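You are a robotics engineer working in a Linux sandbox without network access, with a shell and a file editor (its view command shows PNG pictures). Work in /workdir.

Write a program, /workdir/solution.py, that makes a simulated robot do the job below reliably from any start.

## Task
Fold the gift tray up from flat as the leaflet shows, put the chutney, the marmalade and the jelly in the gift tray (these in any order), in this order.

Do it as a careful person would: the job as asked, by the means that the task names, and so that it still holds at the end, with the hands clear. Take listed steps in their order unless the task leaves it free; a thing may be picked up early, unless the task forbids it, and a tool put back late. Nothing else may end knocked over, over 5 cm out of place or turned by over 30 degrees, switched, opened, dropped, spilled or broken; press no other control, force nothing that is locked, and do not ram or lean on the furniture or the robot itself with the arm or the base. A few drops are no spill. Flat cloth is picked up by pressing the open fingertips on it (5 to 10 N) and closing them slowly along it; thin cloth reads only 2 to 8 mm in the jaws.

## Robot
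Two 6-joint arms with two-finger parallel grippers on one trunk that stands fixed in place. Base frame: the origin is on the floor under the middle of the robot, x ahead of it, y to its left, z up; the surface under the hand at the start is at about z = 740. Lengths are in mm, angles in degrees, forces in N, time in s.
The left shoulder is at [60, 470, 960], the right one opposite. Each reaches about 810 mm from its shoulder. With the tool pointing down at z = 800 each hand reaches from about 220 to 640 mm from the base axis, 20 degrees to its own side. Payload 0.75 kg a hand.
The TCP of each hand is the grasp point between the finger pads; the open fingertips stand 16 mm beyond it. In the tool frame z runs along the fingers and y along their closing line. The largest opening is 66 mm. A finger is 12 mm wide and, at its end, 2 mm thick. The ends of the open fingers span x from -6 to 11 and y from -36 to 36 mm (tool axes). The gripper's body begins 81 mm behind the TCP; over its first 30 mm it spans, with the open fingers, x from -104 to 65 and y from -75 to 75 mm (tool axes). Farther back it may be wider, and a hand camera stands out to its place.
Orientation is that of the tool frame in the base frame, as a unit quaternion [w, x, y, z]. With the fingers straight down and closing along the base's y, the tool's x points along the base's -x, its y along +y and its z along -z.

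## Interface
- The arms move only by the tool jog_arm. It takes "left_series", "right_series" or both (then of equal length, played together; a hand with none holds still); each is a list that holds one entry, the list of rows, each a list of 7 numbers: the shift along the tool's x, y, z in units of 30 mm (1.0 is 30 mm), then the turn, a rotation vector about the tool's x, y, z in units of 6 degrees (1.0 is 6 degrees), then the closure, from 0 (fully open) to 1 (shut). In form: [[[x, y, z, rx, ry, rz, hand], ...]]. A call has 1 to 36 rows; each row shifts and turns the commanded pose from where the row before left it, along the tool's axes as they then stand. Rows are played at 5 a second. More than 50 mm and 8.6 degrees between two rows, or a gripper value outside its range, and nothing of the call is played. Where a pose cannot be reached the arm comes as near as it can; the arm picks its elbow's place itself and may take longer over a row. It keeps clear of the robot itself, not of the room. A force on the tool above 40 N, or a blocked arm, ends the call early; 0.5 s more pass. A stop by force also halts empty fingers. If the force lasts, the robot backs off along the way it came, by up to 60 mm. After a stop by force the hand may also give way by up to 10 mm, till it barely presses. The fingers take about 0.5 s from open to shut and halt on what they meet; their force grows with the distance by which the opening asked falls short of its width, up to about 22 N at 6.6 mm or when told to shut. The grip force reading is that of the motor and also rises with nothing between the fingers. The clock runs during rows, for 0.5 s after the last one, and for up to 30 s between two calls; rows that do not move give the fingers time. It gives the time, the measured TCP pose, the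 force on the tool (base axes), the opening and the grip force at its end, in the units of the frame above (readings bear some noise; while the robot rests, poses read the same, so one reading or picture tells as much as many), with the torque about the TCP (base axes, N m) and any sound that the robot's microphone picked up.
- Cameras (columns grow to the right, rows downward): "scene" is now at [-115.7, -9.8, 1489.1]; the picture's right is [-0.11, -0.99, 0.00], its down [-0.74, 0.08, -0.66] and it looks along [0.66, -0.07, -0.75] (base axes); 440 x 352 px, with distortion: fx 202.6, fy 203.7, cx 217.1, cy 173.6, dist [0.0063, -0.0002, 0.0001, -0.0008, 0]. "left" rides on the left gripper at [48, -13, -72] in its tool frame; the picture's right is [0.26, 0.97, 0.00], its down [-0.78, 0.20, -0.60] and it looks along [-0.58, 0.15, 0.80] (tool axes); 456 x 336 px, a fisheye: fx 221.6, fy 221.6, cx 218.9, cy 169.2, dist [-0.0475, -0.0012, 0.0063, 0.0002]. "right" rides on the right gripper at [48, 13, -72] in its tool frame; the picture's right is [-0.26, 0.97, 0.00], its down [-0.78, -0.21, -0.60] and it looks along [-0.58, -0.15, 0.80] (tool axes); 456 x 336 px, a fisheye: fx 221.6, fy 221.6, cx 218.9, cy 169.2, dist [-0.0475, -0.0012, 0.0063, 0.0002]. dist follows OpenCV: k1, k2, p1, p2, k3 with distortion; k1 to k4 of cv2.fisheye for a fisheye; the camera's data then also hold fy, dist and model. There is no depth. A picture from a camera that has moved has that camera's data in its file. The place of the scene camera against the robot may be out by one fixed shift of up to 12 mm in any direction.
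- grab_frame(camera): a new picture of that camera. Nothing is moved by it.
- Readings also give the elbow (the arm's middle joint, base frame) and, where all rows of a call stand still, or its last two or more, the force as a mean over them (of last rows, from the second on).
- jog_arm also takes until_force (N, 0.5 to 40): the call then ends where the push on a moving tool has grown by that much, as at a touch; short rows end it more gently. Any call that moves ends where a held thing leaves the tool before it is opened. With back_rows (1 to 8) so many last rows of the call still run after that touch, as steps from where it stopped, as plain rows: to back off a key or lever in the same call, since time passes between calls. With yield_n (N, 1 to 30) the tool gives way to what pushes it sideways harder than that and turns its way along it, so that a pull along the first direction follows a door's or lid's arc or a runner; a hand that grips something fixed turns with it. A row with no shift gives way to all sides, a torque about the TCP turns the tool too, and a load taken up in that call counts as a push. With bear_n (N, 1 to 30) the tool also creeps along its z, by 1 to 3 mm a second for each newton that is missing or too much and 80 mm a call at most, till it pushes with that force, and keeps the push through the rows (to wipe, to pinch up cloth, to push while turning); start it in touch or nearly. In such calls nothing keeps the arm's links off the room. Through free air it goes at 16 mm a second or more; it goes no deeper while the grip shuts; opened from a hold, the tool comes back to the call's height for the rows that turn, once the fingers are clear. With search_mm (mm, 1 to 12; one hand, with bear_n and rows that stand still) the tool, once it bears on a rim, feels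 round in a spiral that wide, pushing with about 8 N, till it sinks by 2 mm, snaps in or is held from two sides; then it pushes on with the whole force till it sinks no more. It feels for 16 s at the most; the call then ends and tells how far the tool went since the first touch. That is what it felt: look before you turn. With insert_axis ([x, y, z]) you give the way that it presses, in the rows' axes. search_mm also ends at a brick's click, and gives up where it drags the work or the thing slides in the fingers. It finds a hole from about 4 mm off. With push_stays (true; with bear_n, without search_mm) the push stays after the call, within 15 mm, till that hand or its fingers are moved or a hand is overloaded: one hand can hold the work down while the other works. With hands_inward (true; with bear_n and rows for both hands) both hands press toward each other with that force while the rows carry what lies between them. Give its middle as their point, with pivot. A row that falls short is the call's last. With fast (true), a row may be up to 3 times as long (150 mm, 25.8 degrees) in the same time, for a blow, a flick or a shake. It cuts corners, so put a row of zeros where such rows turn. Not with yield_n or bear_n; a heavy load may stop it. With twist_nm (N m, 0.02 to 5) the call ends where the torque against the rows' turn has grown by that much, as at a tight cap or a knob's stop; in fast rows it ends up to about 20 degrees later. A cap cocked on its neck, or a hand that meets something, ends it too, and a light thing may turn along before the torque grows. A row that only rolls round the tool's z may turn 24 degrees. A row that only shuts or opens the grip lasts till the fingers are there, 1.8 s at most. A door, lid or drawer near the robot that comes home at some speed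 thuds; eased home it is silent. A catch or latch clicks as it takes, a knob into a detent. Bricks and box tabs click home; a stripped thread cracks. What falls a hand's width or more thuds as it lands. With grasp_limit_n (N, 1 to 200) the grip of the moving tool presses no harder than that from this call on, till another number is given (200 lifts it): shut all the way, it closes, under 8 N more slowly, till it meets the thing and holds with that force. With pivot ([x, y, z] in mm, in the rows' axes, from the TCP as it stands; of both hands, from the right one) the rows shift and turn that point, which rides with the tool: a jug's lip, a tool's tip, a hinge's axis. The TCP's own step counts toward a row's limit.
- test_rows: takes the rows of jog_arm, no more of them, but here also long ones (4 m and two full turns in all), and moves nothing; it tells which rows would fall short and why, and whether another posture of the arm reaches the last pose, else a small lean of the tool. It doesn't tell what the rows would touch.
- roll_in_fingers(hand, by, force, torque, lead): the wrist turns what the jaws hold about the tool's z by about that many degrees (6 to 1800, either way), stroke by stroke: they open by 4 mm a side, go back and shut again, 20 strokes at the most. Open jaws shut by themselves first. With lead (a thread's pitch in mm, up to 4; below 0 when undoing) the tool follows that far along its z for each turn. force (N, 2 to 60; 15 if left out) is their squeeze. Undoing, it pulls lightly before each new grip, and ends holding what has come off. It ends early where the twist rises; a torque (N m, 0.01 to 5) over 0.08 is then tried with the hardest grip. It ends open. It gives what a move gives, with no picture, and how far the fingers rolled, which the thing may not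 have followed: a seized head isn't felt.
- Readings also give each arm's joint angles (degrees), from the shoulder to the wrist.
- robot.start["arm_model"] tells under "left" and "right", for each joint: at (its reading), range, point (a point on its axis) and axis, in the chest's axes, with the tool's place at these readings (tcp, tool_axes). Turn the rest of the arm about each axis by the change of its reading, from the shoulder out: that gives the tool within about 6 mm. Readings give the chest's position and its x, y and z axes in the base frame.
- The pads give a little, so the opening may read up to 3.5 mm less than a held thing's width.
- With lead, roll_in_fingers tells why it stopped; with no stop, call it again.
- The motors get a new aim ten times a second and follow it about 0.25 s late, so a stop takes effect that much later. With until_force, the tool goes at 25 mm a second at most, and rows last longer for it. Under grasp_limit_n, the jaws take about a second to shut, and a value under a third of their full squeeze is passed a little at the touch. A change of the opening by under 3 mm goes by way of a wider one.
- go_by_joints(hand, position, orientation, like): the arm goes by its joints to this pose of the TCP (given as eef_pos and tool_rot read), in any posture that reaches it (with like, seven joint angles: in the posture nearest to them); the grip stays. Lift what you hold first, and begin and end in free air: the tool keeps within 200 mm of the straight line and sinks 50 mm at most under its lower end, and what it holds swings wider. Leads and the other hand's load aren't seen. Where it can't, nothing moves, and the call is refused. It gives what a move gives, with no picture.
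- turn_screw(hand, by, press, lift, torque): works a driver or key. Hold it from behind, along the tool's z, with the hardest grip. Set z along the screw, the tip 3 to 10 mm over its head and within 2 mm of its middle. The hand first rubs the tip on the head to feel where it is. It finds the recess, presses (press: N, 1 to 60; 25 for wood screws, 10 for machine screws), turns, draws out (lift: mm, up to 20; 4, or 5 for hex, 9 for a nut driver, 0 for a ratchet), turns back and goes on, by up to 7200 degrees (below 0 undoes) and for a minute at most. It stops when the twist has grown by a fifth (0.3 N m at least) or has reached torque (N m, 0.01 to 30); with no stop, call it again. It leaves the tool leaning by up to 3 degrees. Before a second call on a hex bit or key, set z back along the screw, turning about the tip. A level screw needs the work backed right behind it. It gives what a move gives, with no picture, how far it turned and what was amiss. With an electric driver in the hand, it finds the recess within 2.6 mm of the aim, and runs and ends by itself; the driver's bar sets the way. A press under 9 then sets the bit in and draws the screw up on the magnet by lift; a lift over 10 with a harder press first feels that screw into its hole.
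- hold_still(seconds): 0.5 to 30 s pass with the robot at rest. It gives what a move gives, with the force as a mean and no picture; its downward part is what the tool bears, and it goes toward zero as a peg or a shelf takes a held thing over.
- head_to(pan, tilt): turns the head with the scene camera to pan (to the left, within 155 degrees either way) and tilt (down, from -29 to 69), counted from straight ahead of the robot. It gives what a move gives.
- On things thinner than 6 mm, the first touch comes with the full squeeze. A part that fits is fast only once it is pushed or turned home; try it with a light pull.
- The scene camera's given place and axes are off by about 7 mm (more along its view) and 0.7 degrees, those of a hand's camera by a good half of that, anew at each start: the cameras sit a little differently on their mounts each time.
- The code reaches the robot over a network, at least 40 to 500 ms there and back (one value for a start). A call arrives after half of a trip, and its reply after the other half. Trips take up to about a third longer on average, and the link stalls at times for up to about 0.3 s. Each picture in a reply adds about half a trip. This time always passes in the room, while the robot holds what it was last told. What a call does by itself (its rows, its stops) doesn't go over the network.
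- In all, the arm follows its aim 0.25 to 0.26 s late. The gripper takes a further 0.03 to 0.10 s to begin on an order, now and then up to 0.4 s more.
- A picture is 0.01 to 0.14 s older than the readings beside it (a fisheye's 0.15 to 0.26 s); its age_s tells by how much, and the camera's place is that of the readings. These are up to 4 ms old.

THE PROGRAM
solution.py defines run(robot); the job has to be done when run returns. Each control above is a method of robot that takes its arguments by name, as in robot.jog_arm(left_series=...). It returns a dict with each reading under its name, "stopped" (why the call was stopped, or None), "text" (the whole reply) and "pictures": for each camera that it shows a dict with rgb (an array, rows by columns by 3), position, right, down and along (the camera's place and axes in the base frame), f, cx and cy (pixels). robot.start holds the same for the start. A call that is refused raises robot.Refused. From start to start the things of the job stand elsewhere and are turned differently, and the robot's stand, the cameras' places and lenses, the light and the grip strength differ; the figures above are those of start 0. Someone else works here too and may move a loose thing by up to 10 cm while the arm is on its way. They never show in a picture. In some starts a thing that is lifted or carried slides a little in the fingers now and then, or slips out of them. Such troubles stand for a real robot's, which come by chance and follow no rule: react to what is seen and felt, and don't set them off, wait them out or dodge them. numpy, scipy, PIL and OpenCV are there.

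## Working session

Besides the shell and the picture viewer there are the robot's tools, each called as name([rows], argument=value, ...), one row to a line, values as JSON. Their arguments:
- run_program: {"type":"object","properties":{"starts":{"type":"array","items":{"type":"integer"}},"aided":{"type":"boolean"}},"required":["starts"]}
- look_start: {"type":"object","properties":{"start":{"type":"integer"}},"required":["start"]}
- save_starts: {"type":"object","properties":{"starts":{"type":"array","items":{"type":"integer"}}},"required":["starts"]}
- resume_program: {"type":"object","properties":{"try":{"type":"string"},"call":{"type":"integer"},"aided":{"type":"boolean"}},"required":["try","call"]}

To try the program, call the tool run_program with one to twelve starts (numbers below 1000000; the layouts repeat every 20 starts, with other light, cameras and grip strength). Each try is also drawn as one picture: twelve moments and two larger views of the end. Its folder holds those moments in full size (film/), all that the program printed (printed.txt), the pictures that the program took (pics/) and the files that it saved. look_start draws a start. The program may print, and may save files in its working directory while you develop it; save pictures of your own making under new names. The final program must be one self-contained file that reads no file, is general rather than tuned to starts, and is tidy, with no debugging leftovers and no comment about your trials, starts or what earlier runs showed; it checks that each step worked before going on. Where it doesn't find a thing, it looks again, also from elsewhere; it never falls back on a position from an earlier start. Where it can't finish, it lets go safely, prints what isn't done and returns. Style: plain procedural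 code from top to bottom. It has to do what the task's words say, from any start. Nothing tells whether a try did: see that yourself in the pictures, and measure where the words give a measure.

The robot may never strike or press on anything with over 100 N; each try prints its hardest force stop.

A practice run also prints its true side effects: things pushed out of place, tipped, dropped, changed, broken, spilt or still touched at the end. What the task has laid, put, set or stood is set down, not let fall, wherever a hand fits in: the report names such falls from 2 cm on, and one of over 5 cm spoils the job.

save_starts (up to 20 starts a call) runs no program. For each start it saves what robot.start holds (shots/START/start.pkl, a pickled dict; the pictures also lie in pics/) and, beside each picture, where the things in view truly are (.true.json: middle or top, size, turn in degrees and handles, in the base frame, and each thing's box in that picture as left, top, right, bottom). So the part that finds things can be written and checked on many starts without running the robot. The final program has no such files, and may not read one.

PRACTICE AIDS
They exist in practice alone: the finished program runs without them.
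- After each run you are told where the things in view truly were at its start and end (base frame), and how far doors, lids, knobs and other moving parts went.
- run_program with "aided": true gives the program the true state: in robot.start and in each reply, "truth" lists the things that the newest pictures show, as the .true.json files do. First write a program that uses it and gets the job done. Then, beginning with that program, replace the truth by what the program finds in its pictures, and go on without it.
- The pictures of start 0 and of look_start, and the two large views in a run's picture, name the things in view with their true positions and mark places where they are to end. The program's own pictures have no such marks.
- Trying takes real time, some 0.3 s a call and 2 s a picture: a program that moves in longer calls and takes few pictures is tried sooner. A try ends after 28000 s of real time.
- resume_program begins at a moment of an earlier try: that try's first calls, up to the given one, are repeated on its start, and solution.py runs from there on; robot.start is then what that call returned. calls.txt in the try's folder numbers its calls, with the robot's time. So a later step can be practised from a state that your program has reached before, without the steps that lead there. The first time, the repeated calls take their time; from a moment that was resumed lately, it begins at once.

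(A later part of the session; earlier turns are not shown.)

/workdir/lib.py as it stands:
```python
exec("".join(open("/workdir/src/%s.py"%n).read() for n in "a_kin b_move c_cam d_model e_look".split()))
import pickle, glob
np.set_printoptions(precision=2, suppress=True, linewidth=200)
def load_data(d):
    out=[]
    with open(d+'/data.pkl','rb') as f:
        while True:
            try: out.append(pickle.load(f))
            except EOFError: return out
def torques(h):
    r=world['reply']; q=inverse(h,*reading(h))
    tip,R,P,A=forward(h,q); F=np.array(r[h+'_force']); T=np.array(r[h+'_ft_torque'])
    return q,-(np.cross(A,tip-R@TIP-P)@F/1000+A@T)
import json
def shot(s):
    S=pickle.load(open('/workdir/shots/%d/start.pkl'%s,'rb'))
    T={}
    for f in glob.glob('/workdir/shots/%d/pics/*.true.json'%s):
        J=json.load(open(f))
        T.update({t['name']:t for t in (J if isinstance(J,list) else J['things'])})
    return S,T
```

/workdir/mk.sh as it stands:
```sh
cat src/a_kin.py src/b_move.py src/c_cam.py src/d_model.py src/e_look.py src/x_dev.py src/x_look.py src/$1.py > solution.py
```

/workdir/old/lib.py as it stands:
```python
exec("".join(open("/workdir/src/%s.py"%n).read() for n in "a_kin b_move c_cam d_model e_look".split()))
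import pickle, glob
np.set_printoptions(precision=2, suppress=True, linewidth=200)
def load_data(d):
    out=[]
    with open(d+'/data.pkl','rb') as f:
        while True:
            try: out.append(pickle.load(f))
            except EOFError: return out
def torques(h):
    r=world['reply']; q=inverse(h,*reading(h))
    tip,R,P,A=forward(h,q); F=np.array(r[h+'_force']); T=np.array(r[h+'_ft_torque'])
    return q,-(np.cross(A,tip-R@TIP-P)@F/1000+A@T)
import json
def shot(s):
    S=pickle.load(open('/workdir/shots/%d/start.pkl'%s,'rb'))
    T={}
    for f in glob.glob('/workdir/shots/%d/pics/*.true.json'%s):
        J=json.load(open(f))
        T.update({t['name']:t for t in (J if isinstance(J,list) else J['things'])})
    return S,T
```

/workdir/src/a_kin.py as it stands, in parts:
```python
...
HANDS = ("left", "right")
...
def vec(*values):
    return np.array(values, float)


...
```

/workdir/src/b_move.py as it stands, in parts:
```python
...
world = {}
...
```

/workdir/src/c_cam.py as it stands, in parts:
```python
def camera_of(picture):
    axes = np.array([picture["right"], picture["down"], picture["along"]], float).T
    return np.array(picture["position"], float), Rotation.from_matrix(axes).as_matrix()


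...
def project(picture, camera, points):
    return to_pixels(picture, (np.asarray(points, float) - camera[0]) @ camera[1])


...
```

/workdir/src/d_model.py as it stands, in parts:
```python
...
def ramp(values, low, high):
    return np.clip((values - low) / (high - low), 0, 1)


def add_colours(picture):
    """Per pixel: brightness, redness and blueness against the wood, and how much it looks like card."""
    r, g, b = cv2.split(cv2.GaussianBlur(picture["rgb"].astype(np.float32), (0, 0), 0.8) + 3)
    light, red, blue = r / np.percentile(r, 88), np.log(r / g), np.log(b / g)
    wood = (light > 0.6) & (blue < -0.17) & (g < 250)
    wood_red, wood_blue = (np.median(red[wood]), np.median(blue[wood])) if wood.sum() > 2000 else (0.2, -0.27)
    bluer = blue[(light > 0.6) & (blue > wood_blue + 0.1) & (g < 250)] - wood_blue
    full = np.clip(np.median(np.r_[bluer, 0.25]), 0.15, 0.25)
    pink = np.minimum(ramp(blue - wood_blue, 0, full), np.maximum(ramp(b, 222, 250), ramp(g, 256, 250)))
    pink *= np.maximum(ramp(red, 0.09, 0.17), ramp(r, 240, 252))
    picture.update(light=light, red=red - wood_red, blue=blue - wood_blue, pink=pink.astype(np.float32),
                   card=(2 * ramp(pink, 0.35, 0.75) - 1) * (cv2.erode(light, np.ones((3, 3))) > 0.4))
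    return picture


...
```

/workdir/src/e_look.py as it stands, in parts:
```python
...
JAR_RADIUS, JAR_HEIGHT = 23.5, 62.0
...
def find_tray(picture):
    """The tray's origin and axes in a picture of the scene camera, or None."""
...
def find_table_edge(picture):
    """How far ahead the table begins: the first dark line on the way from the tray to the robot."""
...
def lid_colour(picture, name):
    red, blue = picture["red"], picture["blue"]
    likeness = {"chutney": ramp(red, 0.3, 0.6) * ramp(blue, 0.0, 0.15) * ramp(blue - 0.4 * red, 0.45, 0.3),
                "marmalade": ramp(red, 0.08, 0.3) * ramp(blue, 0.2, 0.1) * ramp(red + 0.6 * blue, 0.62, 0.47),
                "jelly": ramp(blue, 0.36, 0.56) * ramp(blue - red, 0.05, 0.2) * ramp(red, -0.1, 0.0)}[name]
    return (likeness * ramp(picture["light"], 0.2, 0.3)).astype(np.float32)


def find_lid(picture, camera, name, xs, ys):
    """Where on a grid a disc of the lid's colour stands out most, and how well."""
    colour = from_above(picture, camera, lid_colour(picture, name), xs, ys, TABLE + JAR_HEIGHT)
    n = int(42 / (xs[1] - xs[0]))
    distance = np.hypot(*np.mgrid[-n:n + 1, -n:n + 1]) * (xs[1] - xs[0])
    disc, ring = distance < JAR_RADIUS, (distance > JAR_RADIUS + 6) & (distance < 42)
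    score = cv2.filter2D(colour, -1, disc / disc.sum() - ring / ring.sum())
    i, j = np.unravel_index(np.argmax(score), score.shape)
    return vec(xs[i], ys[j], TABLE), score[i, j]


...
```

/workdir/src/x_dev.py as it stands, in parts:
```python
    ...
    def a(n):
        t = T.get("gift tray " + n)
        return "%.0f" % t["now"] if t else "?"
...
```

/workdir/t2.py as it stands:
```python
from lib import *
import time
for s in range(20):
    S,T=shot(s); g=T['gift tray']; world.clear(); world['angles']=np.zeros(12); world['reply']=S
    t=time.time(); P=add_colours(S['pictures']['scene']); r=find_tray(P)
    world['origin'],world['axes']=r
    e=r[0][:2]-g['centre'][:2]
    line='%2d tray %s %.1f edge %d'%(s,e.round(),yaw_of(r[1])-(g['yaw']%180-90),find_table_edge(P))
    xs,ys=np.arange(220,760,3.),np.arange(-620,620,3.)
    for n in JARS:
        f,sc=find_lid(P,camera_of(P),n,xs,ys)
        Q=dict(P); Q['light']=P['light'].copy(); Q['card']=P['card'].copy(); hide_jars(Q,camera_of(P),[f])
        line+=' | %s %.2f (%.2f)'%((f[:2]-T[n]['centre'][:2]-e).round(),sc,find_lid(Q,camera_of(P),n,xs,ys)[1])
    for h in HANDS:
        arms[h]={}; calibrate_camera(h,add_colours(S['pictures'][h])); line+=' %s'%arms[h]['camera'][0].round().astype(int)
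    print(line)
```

View /workdir/v/a.png

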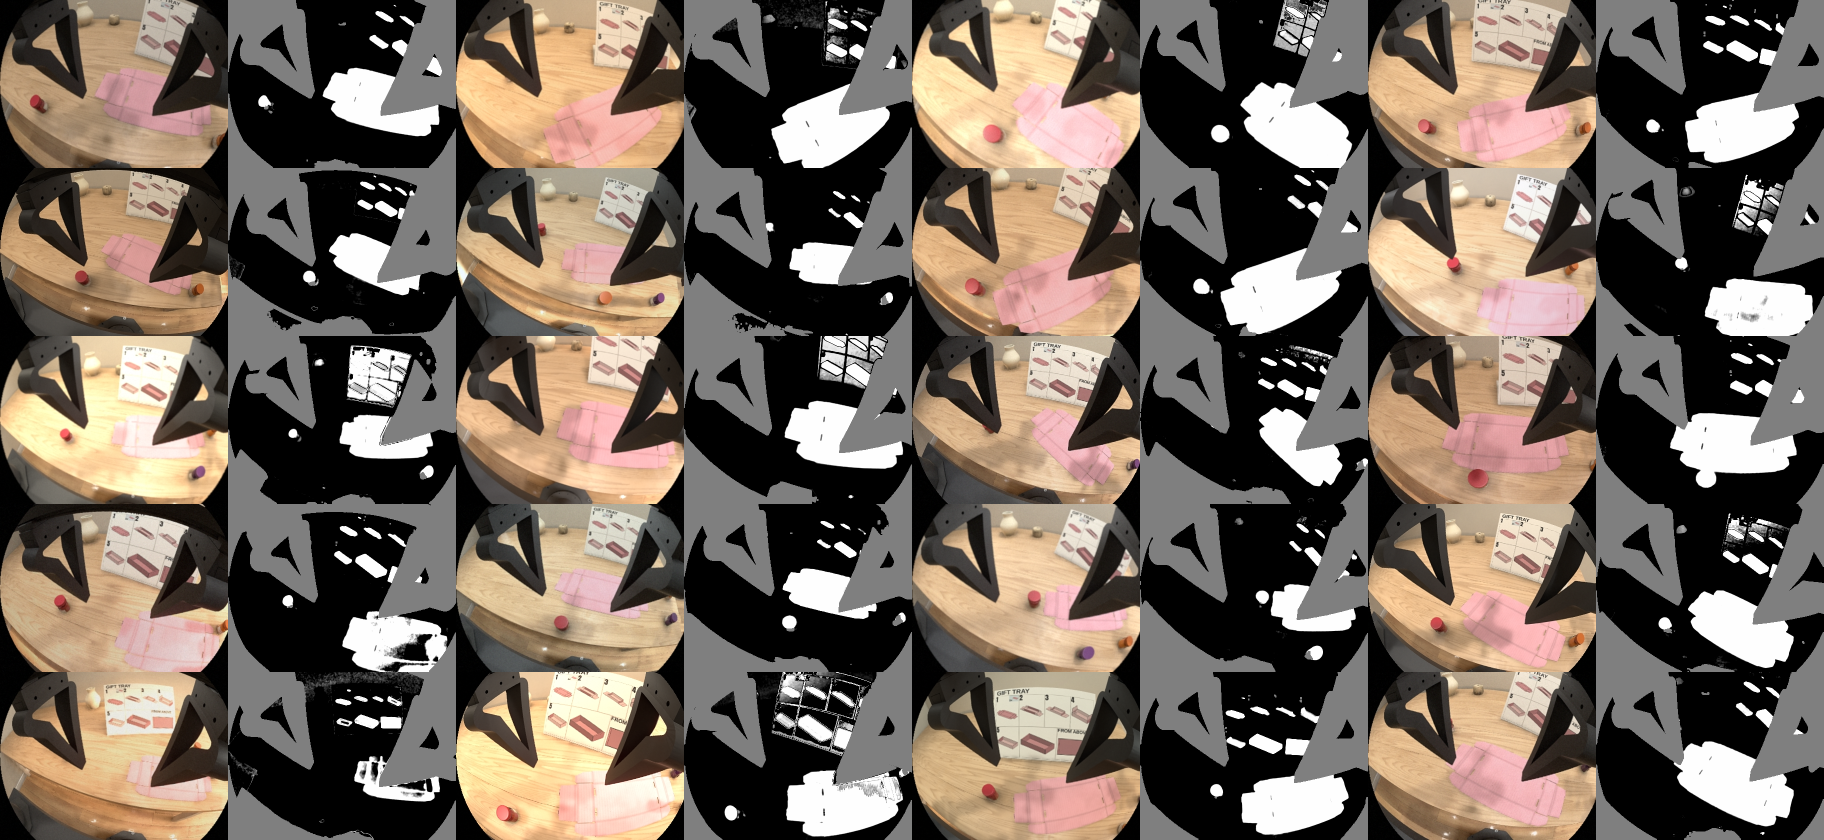

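```bash
cd /workdir; cat > t5.py <<'EOF'
from lib import *
import matplotlib
EOF
python3 t5.py 2>&1 | tail -1
cat > t5.py <<'EOF'
from lib import *
rows={n:[] for n in JARS}; ims=[]
for s in range(20):
    S,T=shot(s)
    for c in ('scene',):
        P=add_colours(S['pictures'][c]); cam=camera_of(P)
        world.clear(); world['angles']=np.zeros(12); e=find_tray(P)[0]-vec(*T['gift tray']['centre'][:2],740)
        line='%2d'%s; col=[]
        for n in JARS:
            p=project(P,cam,vec(*T[n]['centre'][:2],798)+e); x,y=np.round(p).astype(int)
            line+=' | %-13s l%.2f r%5.2f b%5.2f'%(P['rgb'][y,x],P['light'][y,x],P['red'][y,x],P['blue'][y,x])
            col.append(cv2.resize(P['rgb'][y-15:y+15,x-15:x+15,::-1],None,fx=3,fy=3,interpolation=2))
        ims.append(np.vstack(col)); print(line)
cv2.imwrite('v/a.png',np.hstack(ims))
for s,pts in ((12,[(345,280),(380,290),(300,240)]),(16,[(285,210),(305,200),(290,230)]),(7,[(350,290)])):
    S,T=shot(s); P=add_colours(S['pictures']['left'])
    for x,y in pts: x,y=455-x,335-y; print(s,P['rgb'][y,x],P['red'][y,x],P['blue'][y,x],P['pink'][y,x])
EOF
python3 t5.py
```

```text
ModuleNotFoundError: No module named 'matplotlib'
 0 | [183  61  67] l0.92 r 0.88 b 0.36 | [164  91  49] l0.82 r 0.38 b-0.32 | [108  63 108] l0.56 r 0.31 b 0.75
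 1 | [247  95  92] l0.95 r 0.83 b 0.19 | [208 113  56] l0.81 r 0.47 b-0.44 | [134  96 117] l0.53 r 0.22 b 0.38
 2 | [193  70  73] l0.84 r 0.78 b 0.29 | [220 123  76] l0.96 r 0.36 b-0.21 | [133  88 124] l0.59 r 0.20 b 0.59
 3 | [221  85  87] l0.89 r 0.80 b 0.22 | [225 130  82] l0.92 r 0.40 b-0.24 | [69 50 48]    l0.34 r 0.16 b 0.21
 4 | [163  58  60] l0.78 r 0.79 b 0.32 | [180  98  50] l0.86 r 0.40 b-0.36 | [112  73 104] l0.54 r 0.21 b 0.62
 5 | [220  97 100] l0.95 r 0.62 b 0.30 | [238 140  96] l1.03 r 0.34 b-0.08 | [152  90 131] l0.67 r 0.32 b 0.64
 6 | [208  69  70] l0.89 r 0.94 b 0.20 | [102  85  74] l0.48 r 0.10 b 0.03 | [136  79 116] l0.59 r 0.38 b 0.55
 7 | [231  81  90] l0.98 r 0.80 b 0.32 | [230 130  77] l0.96 r 0.37 b-0.25 | [109  68 105] l0.47 r 0.27 b 0.65
 8 | [253 105 108] l1.07 r 0.72 b 0.22 | [254 155 105] l1.08 r 0.37 b-0.18 | [151 107 138] l0.65 r 0.22 b 0.46
 9 | [190  58  63] l0.81 r 0.92 b 0.32 | [181  90  31] l0.77 r 0.45 b-0.71 | [113  61 101] l0.49 r 0.36 b 0.71
10 | [224  83  95] l0.90 r 0.80 b 0.35 | [237 136  86] l0.95 r 0.36 b-0.22 | [140  90 143] l0.58 r 0.26 b 0.68
11 | [165  58  59] l0.75 r 0.77 b 0.28 | [197 100  48] l0.89 r 0.42 b-0.44 | [112  62  93] l0.51 r 0.32 b 0.64
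12 | [232  89 100] l0.94 r 0.74 b 0.33 | [255 154  94] l1.02 r 0.33 b-0.23 | [140  78 126] l0.57 r 0.36 b 0.67
13 | [175  88  91] l0.85 r 0.49 b 0.29 | [219 135  97] l1.04 r 0.29 b-0.07 | [105  81 105] l0.51 r 0.08 b 0.50
14 | [201 104 106] l0.89 r 0.48 b 0.26 | [198 117  76] l0.88 r 0.34 b-0.17 | [147 116 143] l0.66 r 0.06 b 0.45
15 | [175  63  67] l0.88 r 0.82 b 0.28 | [191 107  56] l0.96 r 0.40 b-0.37 | [125  94 121] l0.62 r 0.11 b 0.45
16 | [234  84  87] l0.93 r 0.84 b 0.29 | [255 154 100] l1.00 r 0.32 b-0.16 | [168 101 147] l0.67 r 0.33 b 0.62
17 | [253  88  87] l1.00 r 0.84 b 0.26 | [254 137  72] l1.00 r 0.41 b-0.35 | [190 110 149] l0.75 r 0.33 b 0.56
18 | [175  63  66] l0.74 r 0.77 b 0.33 | [207 107  57] l0.87 r 0.43 b-0.32 | [126  74 107] l0.54 r 0.29 b 0.63
19 | [215  93  96] l0.96 r 0.62 b 0.28 | [219 120  63] l0.98 r 0.40 b-0.35 | [137  94 131] l0.62 r 0.17 b 0.56
12 [222 193 192] -0.04427837 0.24390863 0.6535864
12 [231 208 207] -0.08127542 0.24648826 0.19112323
12 [226 191 190] -0.01735185 0.24602771 0.99016786
16 [233 200 190] -0.07605171 0.26908422 0.7755211
16 [234 205 194] -0.09046906 0.26631176 0.5953042
16 [236 195 183] -0.029974759 0.2492333 1.0
7 [235 197 208] 0.020130366 0.26940686 1.0
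```

View /workdir/v/a.png

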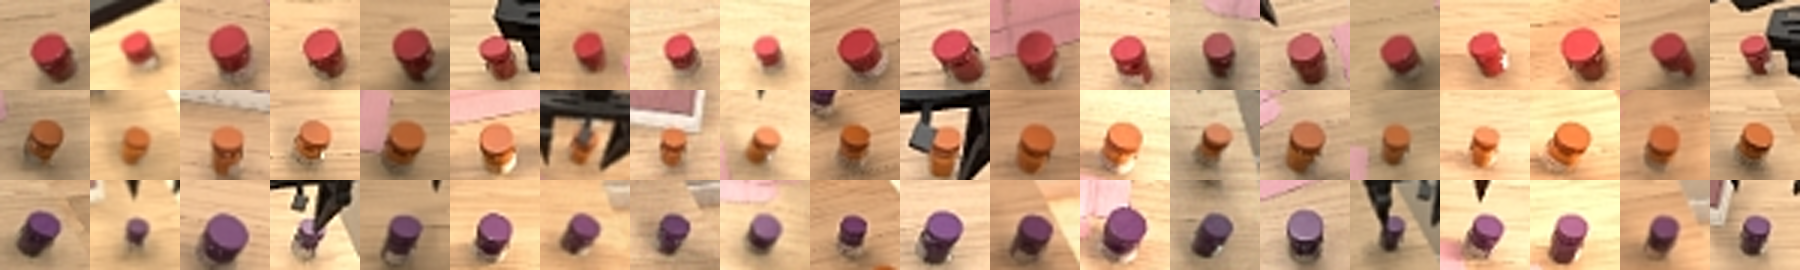

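```bash
cd /workdir; python3 - <<'EOF'
s=open('src/d_model.py').read()
s=s.replace("    pink *= np.maximum(ramp(red, 0.09, 0.17), ramp(r, 240, 252))","    pink *= 0.5 + 0.5 * np.maximum(ramp(red, 0.1, 0.15), ramp(r, 240, 252))")
s=s.replace("red=red - wood_red, blue=blue - wood_blue, pink=pink.astype(np.float32),","red=(red - wood_red) / (4 * full), blue=(blue - wood_blue) / (4 * full), pink=pink.astype(np.float32),")
open('src/d_model.py','w').write(s)
s=open('src/e_look.py').read()
s=s.replace('"jelly": ramp(blue, 0.36, 0.56) * ramp(blue - red, 0.05, 0.2) * ramp(red, -0.1, 0.0)}','"jelly": ramp(blue - 0.25 * picture["light"], 0.16, 0.3) * ramp(blue - red, 0.03, 0.15) * ramp(red, -0.1, 0.0)}')
s=s.replace('ramp(red, 0.3, 0.6) * ramp(blue, 0.0, 0.15)','ramp(red, 0.3, 0.55) * ramp(blue, 0.0, 0.15)')
open('src/e_look.py','w').write(s)
s=open('t2.py').read()
s=s.replace("line+=' | %s %.2f (%.2f)'%((f[:2]-T[n]['centre'][:2]-e).round(),sc,find_lid(Q,camera_of(P),n,xs,ys)[1])","f2,s2=find_lid(Q,camera_of(P),n,xs,ys); line+=' | %s %.2f (%.2f %s)'%((f[:2]-T[n]['centre'][:2]-e).round(),sc,s2,f2[:2] if s2>.15 else '')")
s=s.replace("    for h in HANDS:\n        arms","    for h in ():\n        arms")
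open('t2.py','w').write(s)
EOF
python3 t2.py
```

```text
 0 tray [-0.  9.] 1.1 edge 278 | [-7. -9.] 0.90 (0.04 ) | [-1.  3.] 0.79 (0.54 [220. -38.]) | [-1.  6.] 0.84 (0.31 [517.  10.])
 1 tray [9. 1.] -0.2 edge 285 | [-0. -1.] 0.62 (0.20 [ 757. -251.]) | [-3. -3.] 0.45 (0.42 [235. 271.]) | [-10.  -1.] 0.40 (0.00 )
 2 tray [ 4. -2.] -1.5 edge 230 | [-0. -3.] 0.86 (0.07 ) | [-6. -3.] 0.76 (0.22 [ 340. -377.]) | [-15.   5.] 0.88 (0.15 [292. -56.])
 3 tray [-6. 10.] 0.1 edge 226 | [-2. -8.] 0.73 (0.13 ) | [-2.  5.] 0.71 (0.28 [ 340. -452.]) | [-17.  16.] 0.42 (0.00 )
 4 tray [ 2. 21.] 0.4 edge 281 | [-5. -6.] 0.88 (0.03 ) | [-6.  3.] 0.81 (0.53 [220. 199.]) | [-7.  6.] 0.84 (0.12 )
 5 tray [15.  9.] 0.5 edge 290 | [-6. -3.] 0.88 (0.16 [541.  -8.]) | [-10.  -2.] 0.78 (0.43 [235. 325.]) | [-7.  1.] 0.84 (0.28 [562. -77.])
 6 tray [ -2. -13.] -0.2 edge 228 | [-2. -8.] 0.64 (0.35 [ 373. -386.]) | [-39.  16.] 0.39 (0.36 [ 718. -167.]) | [-2.  5.] 0.46 (0.00 )
 7 tray [ -2. -15.] 0.9 edge 228 | [-10.  -5.] 0.85 (0.07 ) | [-9.  4.] 0.76 (0.21 [577.  55.]) | [-10.  10.] 0.79 (0.16 [514. 592.])
 8 tray [-4. -2.] 0.5 edge 222 | [-7. -1.] 0.74 (0.18 [676. -98.]) | [-4.  2.] 0.70 (0.31 [535.  34.]) | [-5. -0.] 0.65 (0.00 )
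 9 tray [-15.  -7.] 0.2 edge 217 | [-3. -5.] 0.86 (0.08 ) | [1. 5.] 0.74 (0.32 [ 250. -617.]) | [-7.  8.] 0.80 (0.33 [433. -47.])
10 tray [-8. -7.] -0.5 edge 225 | [ -5. -12.] 0.89 (0.04 ) | [-10.   1.] 0.71 (0.20 [349. 307.]) | [-6.  8.] 0.84 (0.26 [ 271. -158.])
11 tray [3. 9.] -0.5 edge 227 | [-5. -2.] 0.97 (0.14 ) | [-7.  1.] 0.76 (0.32 [ 334. -620.]) | [-8.  6.] 0.81 (0.08 )
12 tray [5. 9.] -0.0 edge 234 | [-10.  -9.] 0.86 (0.13 ) | [-10.   4.] 0.78 (0.46 [ 634. -302.]) | [-1.  1.] 0.91 (0.15 [ 757. -218.])
13 tray [4. 9.] 0.4 edge 280 | [-9. -2.] 0.84 (0.06 ) | [-7.  2.] 0.76 (0.55 [220. 193.]) | [-10.   2.] 0.79 (0.28 [508. 151.])
14 tray [ 2. -6.] -0.1 edge 229 | [-6. -0.] 0.87 (0.05 ) | [-4.  3.] 0.78 (0.21 [394.  64.]) | [-7.  4.] 0.88 (0.13 )
15 tray [4. 6.] 0.0 edge 232 | [-7. -2.] 0.85 (0.08 ) | [-0.  2.] 0.77 (0.16 [280. 229.]) | [-6.  7.] 0.71 (0.01 )
16 tray [ 8. 10.] -0.5 edge 336 | [-3.  2.] 0.79 (0.22 [ 496. -320.]) | [-7.  4.] 0.72 (0.42 [ 289. -284.]) | [-7.  2.] 0.86 (0.23 [757. 112.])
17 tray [-13.   0.] 0.4 edge 210 | [-2. -4.] 0.84 (0.46 [ 448. -395.]) | [-6. 12.] 0.71 (0.35 [ 460. -527.]) | [-5.  8.] 0.75 (0.14 )
18 tray [13. -0.] 0.4 edge 234 | [-6. -5.] 0.88 (0.19 [ 382. -371.]) | [-3.  3.] 0.63 (0.23 [ 373. -362.]) | [-5.  6.] 0.78 (0.27 [646. 184.])
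19 tray [2. 8.] -0.3 edge 279 | [-5. -2.] 0.83 (0.07 ) | [-3. -0.] 0.77 (0.62 [220. 298.]) | [-10.   3.] 0.81 (0.09 )
```

```bash
cd /workdir; python3 - <<'EOF'
s=open('src/e_look.py').read()
old=s[s.index("    n = int(42 / (xs[1] - xs[0]))"):s.index("    i, j = np.unravel_index(np.argmax(score), score.shape)")]
new='''    n = int(45 / (xs[1] - xs[0]))
    x, y = np.mgrid[-n:n + 1, -n:n + 1] * (xs[1] - xs[0])
    spots = [np.hypot(x, y) < JAR_RADIUS - 2] + [np.hypot(x - 37 * np.cos(a), y - 37 * np.sin(a)) < 8 for a in np.arange(12) * np.pi / 6]
    disc, *ring = [cv2.filter2D(colour, -1, spot / spot.sum()) for spot in spots]
    score = disc - np.maximum(np.mean(ring, 0), np.minimum(ring[:6], ring[6:]).max(0))
'''
s=s.replace(old,new)
open('src/e_look.py','w').write(s)
s=open('t2.py').read()
s=s.replace("np.arange(220,760,3.)","np.arange(find_table_edge(P)-15,740,3.)")
open('t2.py','w').write(s)
EOF
python3 t2.py
```

```text
 0 tray [-0.  9.] 1.1 edge 278 | [-8. -9.] 0.96 (0.04 ) | [-2.  3.] 0.85 (0.25 [311.8 277. ]) | [1. 6.] 0.90 (0.35 [518.8  13. ])
 1 tray [9. 1.] -0.2 edge 285 | [-1. -1.] 0.71 (0.26 [ 738.17 -149.  ]) | [-4. -3.] 0.49 (0.40 [504.17   7.  ]) | [-11.  -1.] 0.47 (0.00 )
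 2 tray [ 4. -2.] -1.5 edge 230 | [ 1. -3.] 0.93 (0.07 ) | [-5. -3.] 0.79 (0.24 [ 341.29 -377.  ]) | [-14.   5.] 0.95 (0.16 [290.29 -59.  ])
 3 tray [-6. 10.] 0.1 edge 226 | [-1. -8.] 0.84 (0.14 ) | [-1.  5.] 0.76 (0.30 [ 340.63 -452.  ]) | [-16.  13.] 0.48 (0.00 )
 4 tray [ 2. 21.] 0.4 edge 281 | [-3. -6.] 0.95 (0.04 ) | [-7.  3.] 0.87 (0.17 [296.69 220.  ]) | [-8.  6.] 0.90 (0.14 )
 5 tray [15.  9.] 0.5 edge 290 | [-8. -3.] 0.93 (0.19 [539.08 -14.  ]) | [-9. -2.] 0.80 (0.30 [530.08 379.  ]) | [-9.  1.] 0.92 (0.31 [563.08 -77.  ])
 6 tray [ -2. -13.] -0.2 edge 228 | [-3. -8.] 0.75 (0.40 [ 372.43 -380.  ]) | [191. 211.] 0.51 (0.39 [ 339.43 -524.  ]) | [-3.  5.] 0.55 (0.00 )
 7 tray [ -2. -15.] 0.9 edge 228 | [-7. -5.] 0.92 (0.08 ) | [-9.  4.] 0.80 (0.23 [576.52  58.  ]) | [-7. 10.] 0.88 (0.17 [507.52 592.  ])
 8 tray [-4. -2.] 0.5 edge 222 | [-7. -1.] 0.83 (0.20 [675.9 -98. ]) | [-4.  2.] 0.76 (0.35 [537.9  37. ]) | [-5. -0.] 0.75 (0.00 )
 9 tray [-15.  -7.] 0.2 edge 217 | [-6. -5.] 0.93 (0.10 ) | [1. 5.] 0.78 (0.27 [ 247.15 -620.  ]) | [-7.  8.] 0.87 (0.35 [433.15 -44.  ])
10 tray [-8. -7.] -0.5 edge 225 | [ -6. -12.] 0.95 (0.04 ) | [-11.   1.] 0.76 (0.21 [345.44 304.  ]) | [-7.  8.] 0.92 (0.28 [ 267.44 -158.  ])
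11 tray [3. 9.] -0.5 edge 227 | [-3. -2.] 0.99 (0.17 [ 368.58 -428.  ]) | [-5.  1.] 0.80 (0.33 [ 332.58 -614.  ]) | [-9.  6.] 0.90 (0.08 )
12 tray [5. 9.] -0.0 edge 234 | [-10.  -9.] 0.92 (0.15 ) | [-10.   4.] 0.83 (0.52 [ 633.62 -299.  ]) | [-1.  1.] 0.97 (0.15 [738.62 241.  ])
13 tray [4. 9.] 0.4 edge 280 | [-9. -2.] 0.90 (0.08 ) | [-7.  2.] 0.82 (0.19 [292.36 118.  ]) | [-10.   2.] 0.88 (0.32 [508.36 151.  ])
14 tray [ 2. -6.] -0.1 edge 229 | [-6. -0.] 0.93 (0.04 ) | [-7.  6.] 0.83 (0.24 [391.46  64.  ]) | [-7.  4.] 0.95 (0.14 )
15 tray [4. 6.] 0.0 edge 232 | [-7. -2.] 0.93 (0.09 ) | [0. 2.] 0.82 (0.19 [ 541.04 -362.  ]) | [-3.  4.] 0.79 (0.01 )
16 tray [ 8. 10.] -0.5 edge 336 | [-3.  2.] 0.86 (0.26 [ 495.68 -317.  ]) | [-7.  4.] 0.78 (0.39 [ 453.68 -302.  ]) | [-7.  2.] 0.93 (0.29 [738.68 103.  ])
17 tray [-13.   0.] 0.4 edge 210 | [ 1. -4.] 0.93 (0.52 [ 447.57 -392.  ]) | [-6. 12.] 0.77 (0.39 [ 423.57 -374.  ]) | [-5.  8.] 0.86 (0.16 [453.57 319.  ])
18 tray [13. -0.] 0.4 edge 234 | [-7. -8.] 0.94 (0.23 [ 387.38 -368.  ]) | [-4.  6.] 0.68 (0.27 [ 372.38 -359.  ]) | [-6.  6.] 0.87 (0.29 [648.38 181.  ])
19 tray [2. 8.] -0.3 edge 279 | [-5. -2.] 0.88 (0.09 ) | [-3. -0.] 0.82 (0.25 [537.52 322.  ]) | [-7. -0.] 0.88 (0.10 )
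```

```bash
cd /workdir; grep -h -B1 "slid" runs/*/log.txt | cut -c1-150 | sort -u | head -30; cat > t6.py <<'EOF'
from lib import *
for s in range(20):
    S,T=shot(s); g=T['gift tray']
    print(s,np.array(g['centre'][:2],int),round(g['yaw']%180-90),*[np.array(T[n]['centre'][:2],int) for n in JARS],[(k,np.array(t.get('centre',t.get('top'))[:2],int).tolist()) for k,t in T.items() if not k.startswith('gift') and k not in JARS and ('centre' in t or 'top' in t)], np.array(S['left_eef_pos'],int),np.array(S['right_eef_pos'],int))
EOF
python3 t6.py
```

```text
#6 touch [-29.6   3.7   5.1] f[ 8  8 10] h[ 2 -3  0] | [376 -78 741] y4 | 
#6 touch [-29.8   3.6   5.4] f[7 8 9] h[ 3 -3  0] | [374 -80 741] y4 | 
#6 touch [-29.9   3.4   5.1] f[ 8  9 10] h[ 2 -3  0] | [375 -78 741] y4 | 
#6 touch [-30.    5.4   4.7] f[6 6 9] h[ 2 -3 -1] | [375 -79 741] y4 | 
#6 touch [-30.3   4.2   5. ] f[7 7 9] h[ 3 -3  0] | [374 -79 741] y4 | 
#6 touch [-31.7   1.9   5.4] f[7 8 0] h[ 2 -3  0] | [373 -82 741] y3 | 
#7 slid [-25.5  88.3  11.3] f[10 14 -4] h[ 3 -3 -1] | [366  -3 741] y3 | 
#7 slid [-52.6  87.6  10.5] f[ 6 11 -4] h[ 3 -3 -1] | [343  -5 741] y5 | 
#7 slid [-53.4  86.2   8.8] f[ 2  4 -4] h[ 3 -2  0] | [342  -4 741] y5 | 
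#7 slid [-54.2  88.7   8.5] f[ 6 10 -5] h[ 2 -3  0] | [345 -10 741] y5 | 
#7 slid [-55.1  86.4   8.7] f[ 3  5 -4] h[ 3 -2 -1] | [342  -7 741] y5 | 
#7 slid [-60.5  87.2   4.7] f[-6 -8  1] h[ 3 -3 -1] | [350 -12 741] y5 | 
--
0 [491 -93] -5 [350 295] [ 350 -329] [ 350 -497] [] [352  21 969] [ 349 -293 1034]
1 [450 -56] 38 [508 376] [ 412 -390] [ 584 -380] [] [346  61 973] [ 463 -329 1005]
2 [406 103] -19 [321 324] [570  15] [ 348 -236] [] [376 257 972] [ 272  -94 1061]
3 [407 -40] 27 [294 260] [ 399 -308] [ 621 -388] [] [ 348   54 1027] [ 435 -259  977]
4 [472 -29] -16 [328 214] [ 350 -242] [ 558 -338] [] [ 279   74 1059] [ 431 -320  997]
5 [503  22] 11 [574 400] [320  33] [ 353 -216] [] [ 260  128 1072] [ 281  -61 1070]
6 [388  51] 36 [293 298] [ 549 -215] [ 401 -390] [] [326 137 988] [ 327 -131  997]
7 [373 -82] 3 [445 258] [ 546 -201] [ 421 -435] [] [ 341   92 1038] [ 451 -367  973]
8 [487 -44] 7 [372 349] [ 537 -311] [ 322 -186] [] [ 279   75 1061] [ 400 -237 1032]
9 [ 414 -152] 3 [370 199] [ 429 -459] [ 551 -465] [] [287 -18 947] [ 320 -429 1047]
10 [427 -18] -31 [395 347] [ 583 -239] [ 357 -342] [] [ 271  102 1071] [ 264 -117 1068]
11 [455  53] 9 [309 114] [ 392 -318] [ 393 -455] [] [337 103 970] [ 387 -298 1062]
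12 [406  22] -4 [444 457] [ 474 -204] [ 297 -174] [] [ 382  228 1008] [ 325 -137 1054]
13 [512 -23] -5 [324 114] [ 544 -394] [ 394 -358] [] [ 283   57 1055] [ 413 -290 1020]
14 [ 491 -179] 10 [434  73] [ 345 -353] [ 288 -150] [] [ 287   32 1049] [ 322 -351  986]
15 [392 -14] -17 [304 237] [ 354 -274] [ 582 -399] [] [ 285   49 1049] [ 371 -304 1013]
16 [ 479 -100] 0 [476 433] [ 663 -235] [ 519 -344] [] [ 275   90 1077] [ 333 -252 1066]
17 [ 400 -179] 9 [277 164] [ 341 -452] [ 499 -424] [] [352  -5 982] [ 306 -428  976]
18 [411 -17] 16 [375 279] [ 282 -239] [ 401 -389] [] [ 337  107 1047] [ 354 -222 1069]
19 [422  58] -17 [592 334] [ 359 -388] [ 522 -304] [] [334 112 985] [ 355 -221 1061]
```

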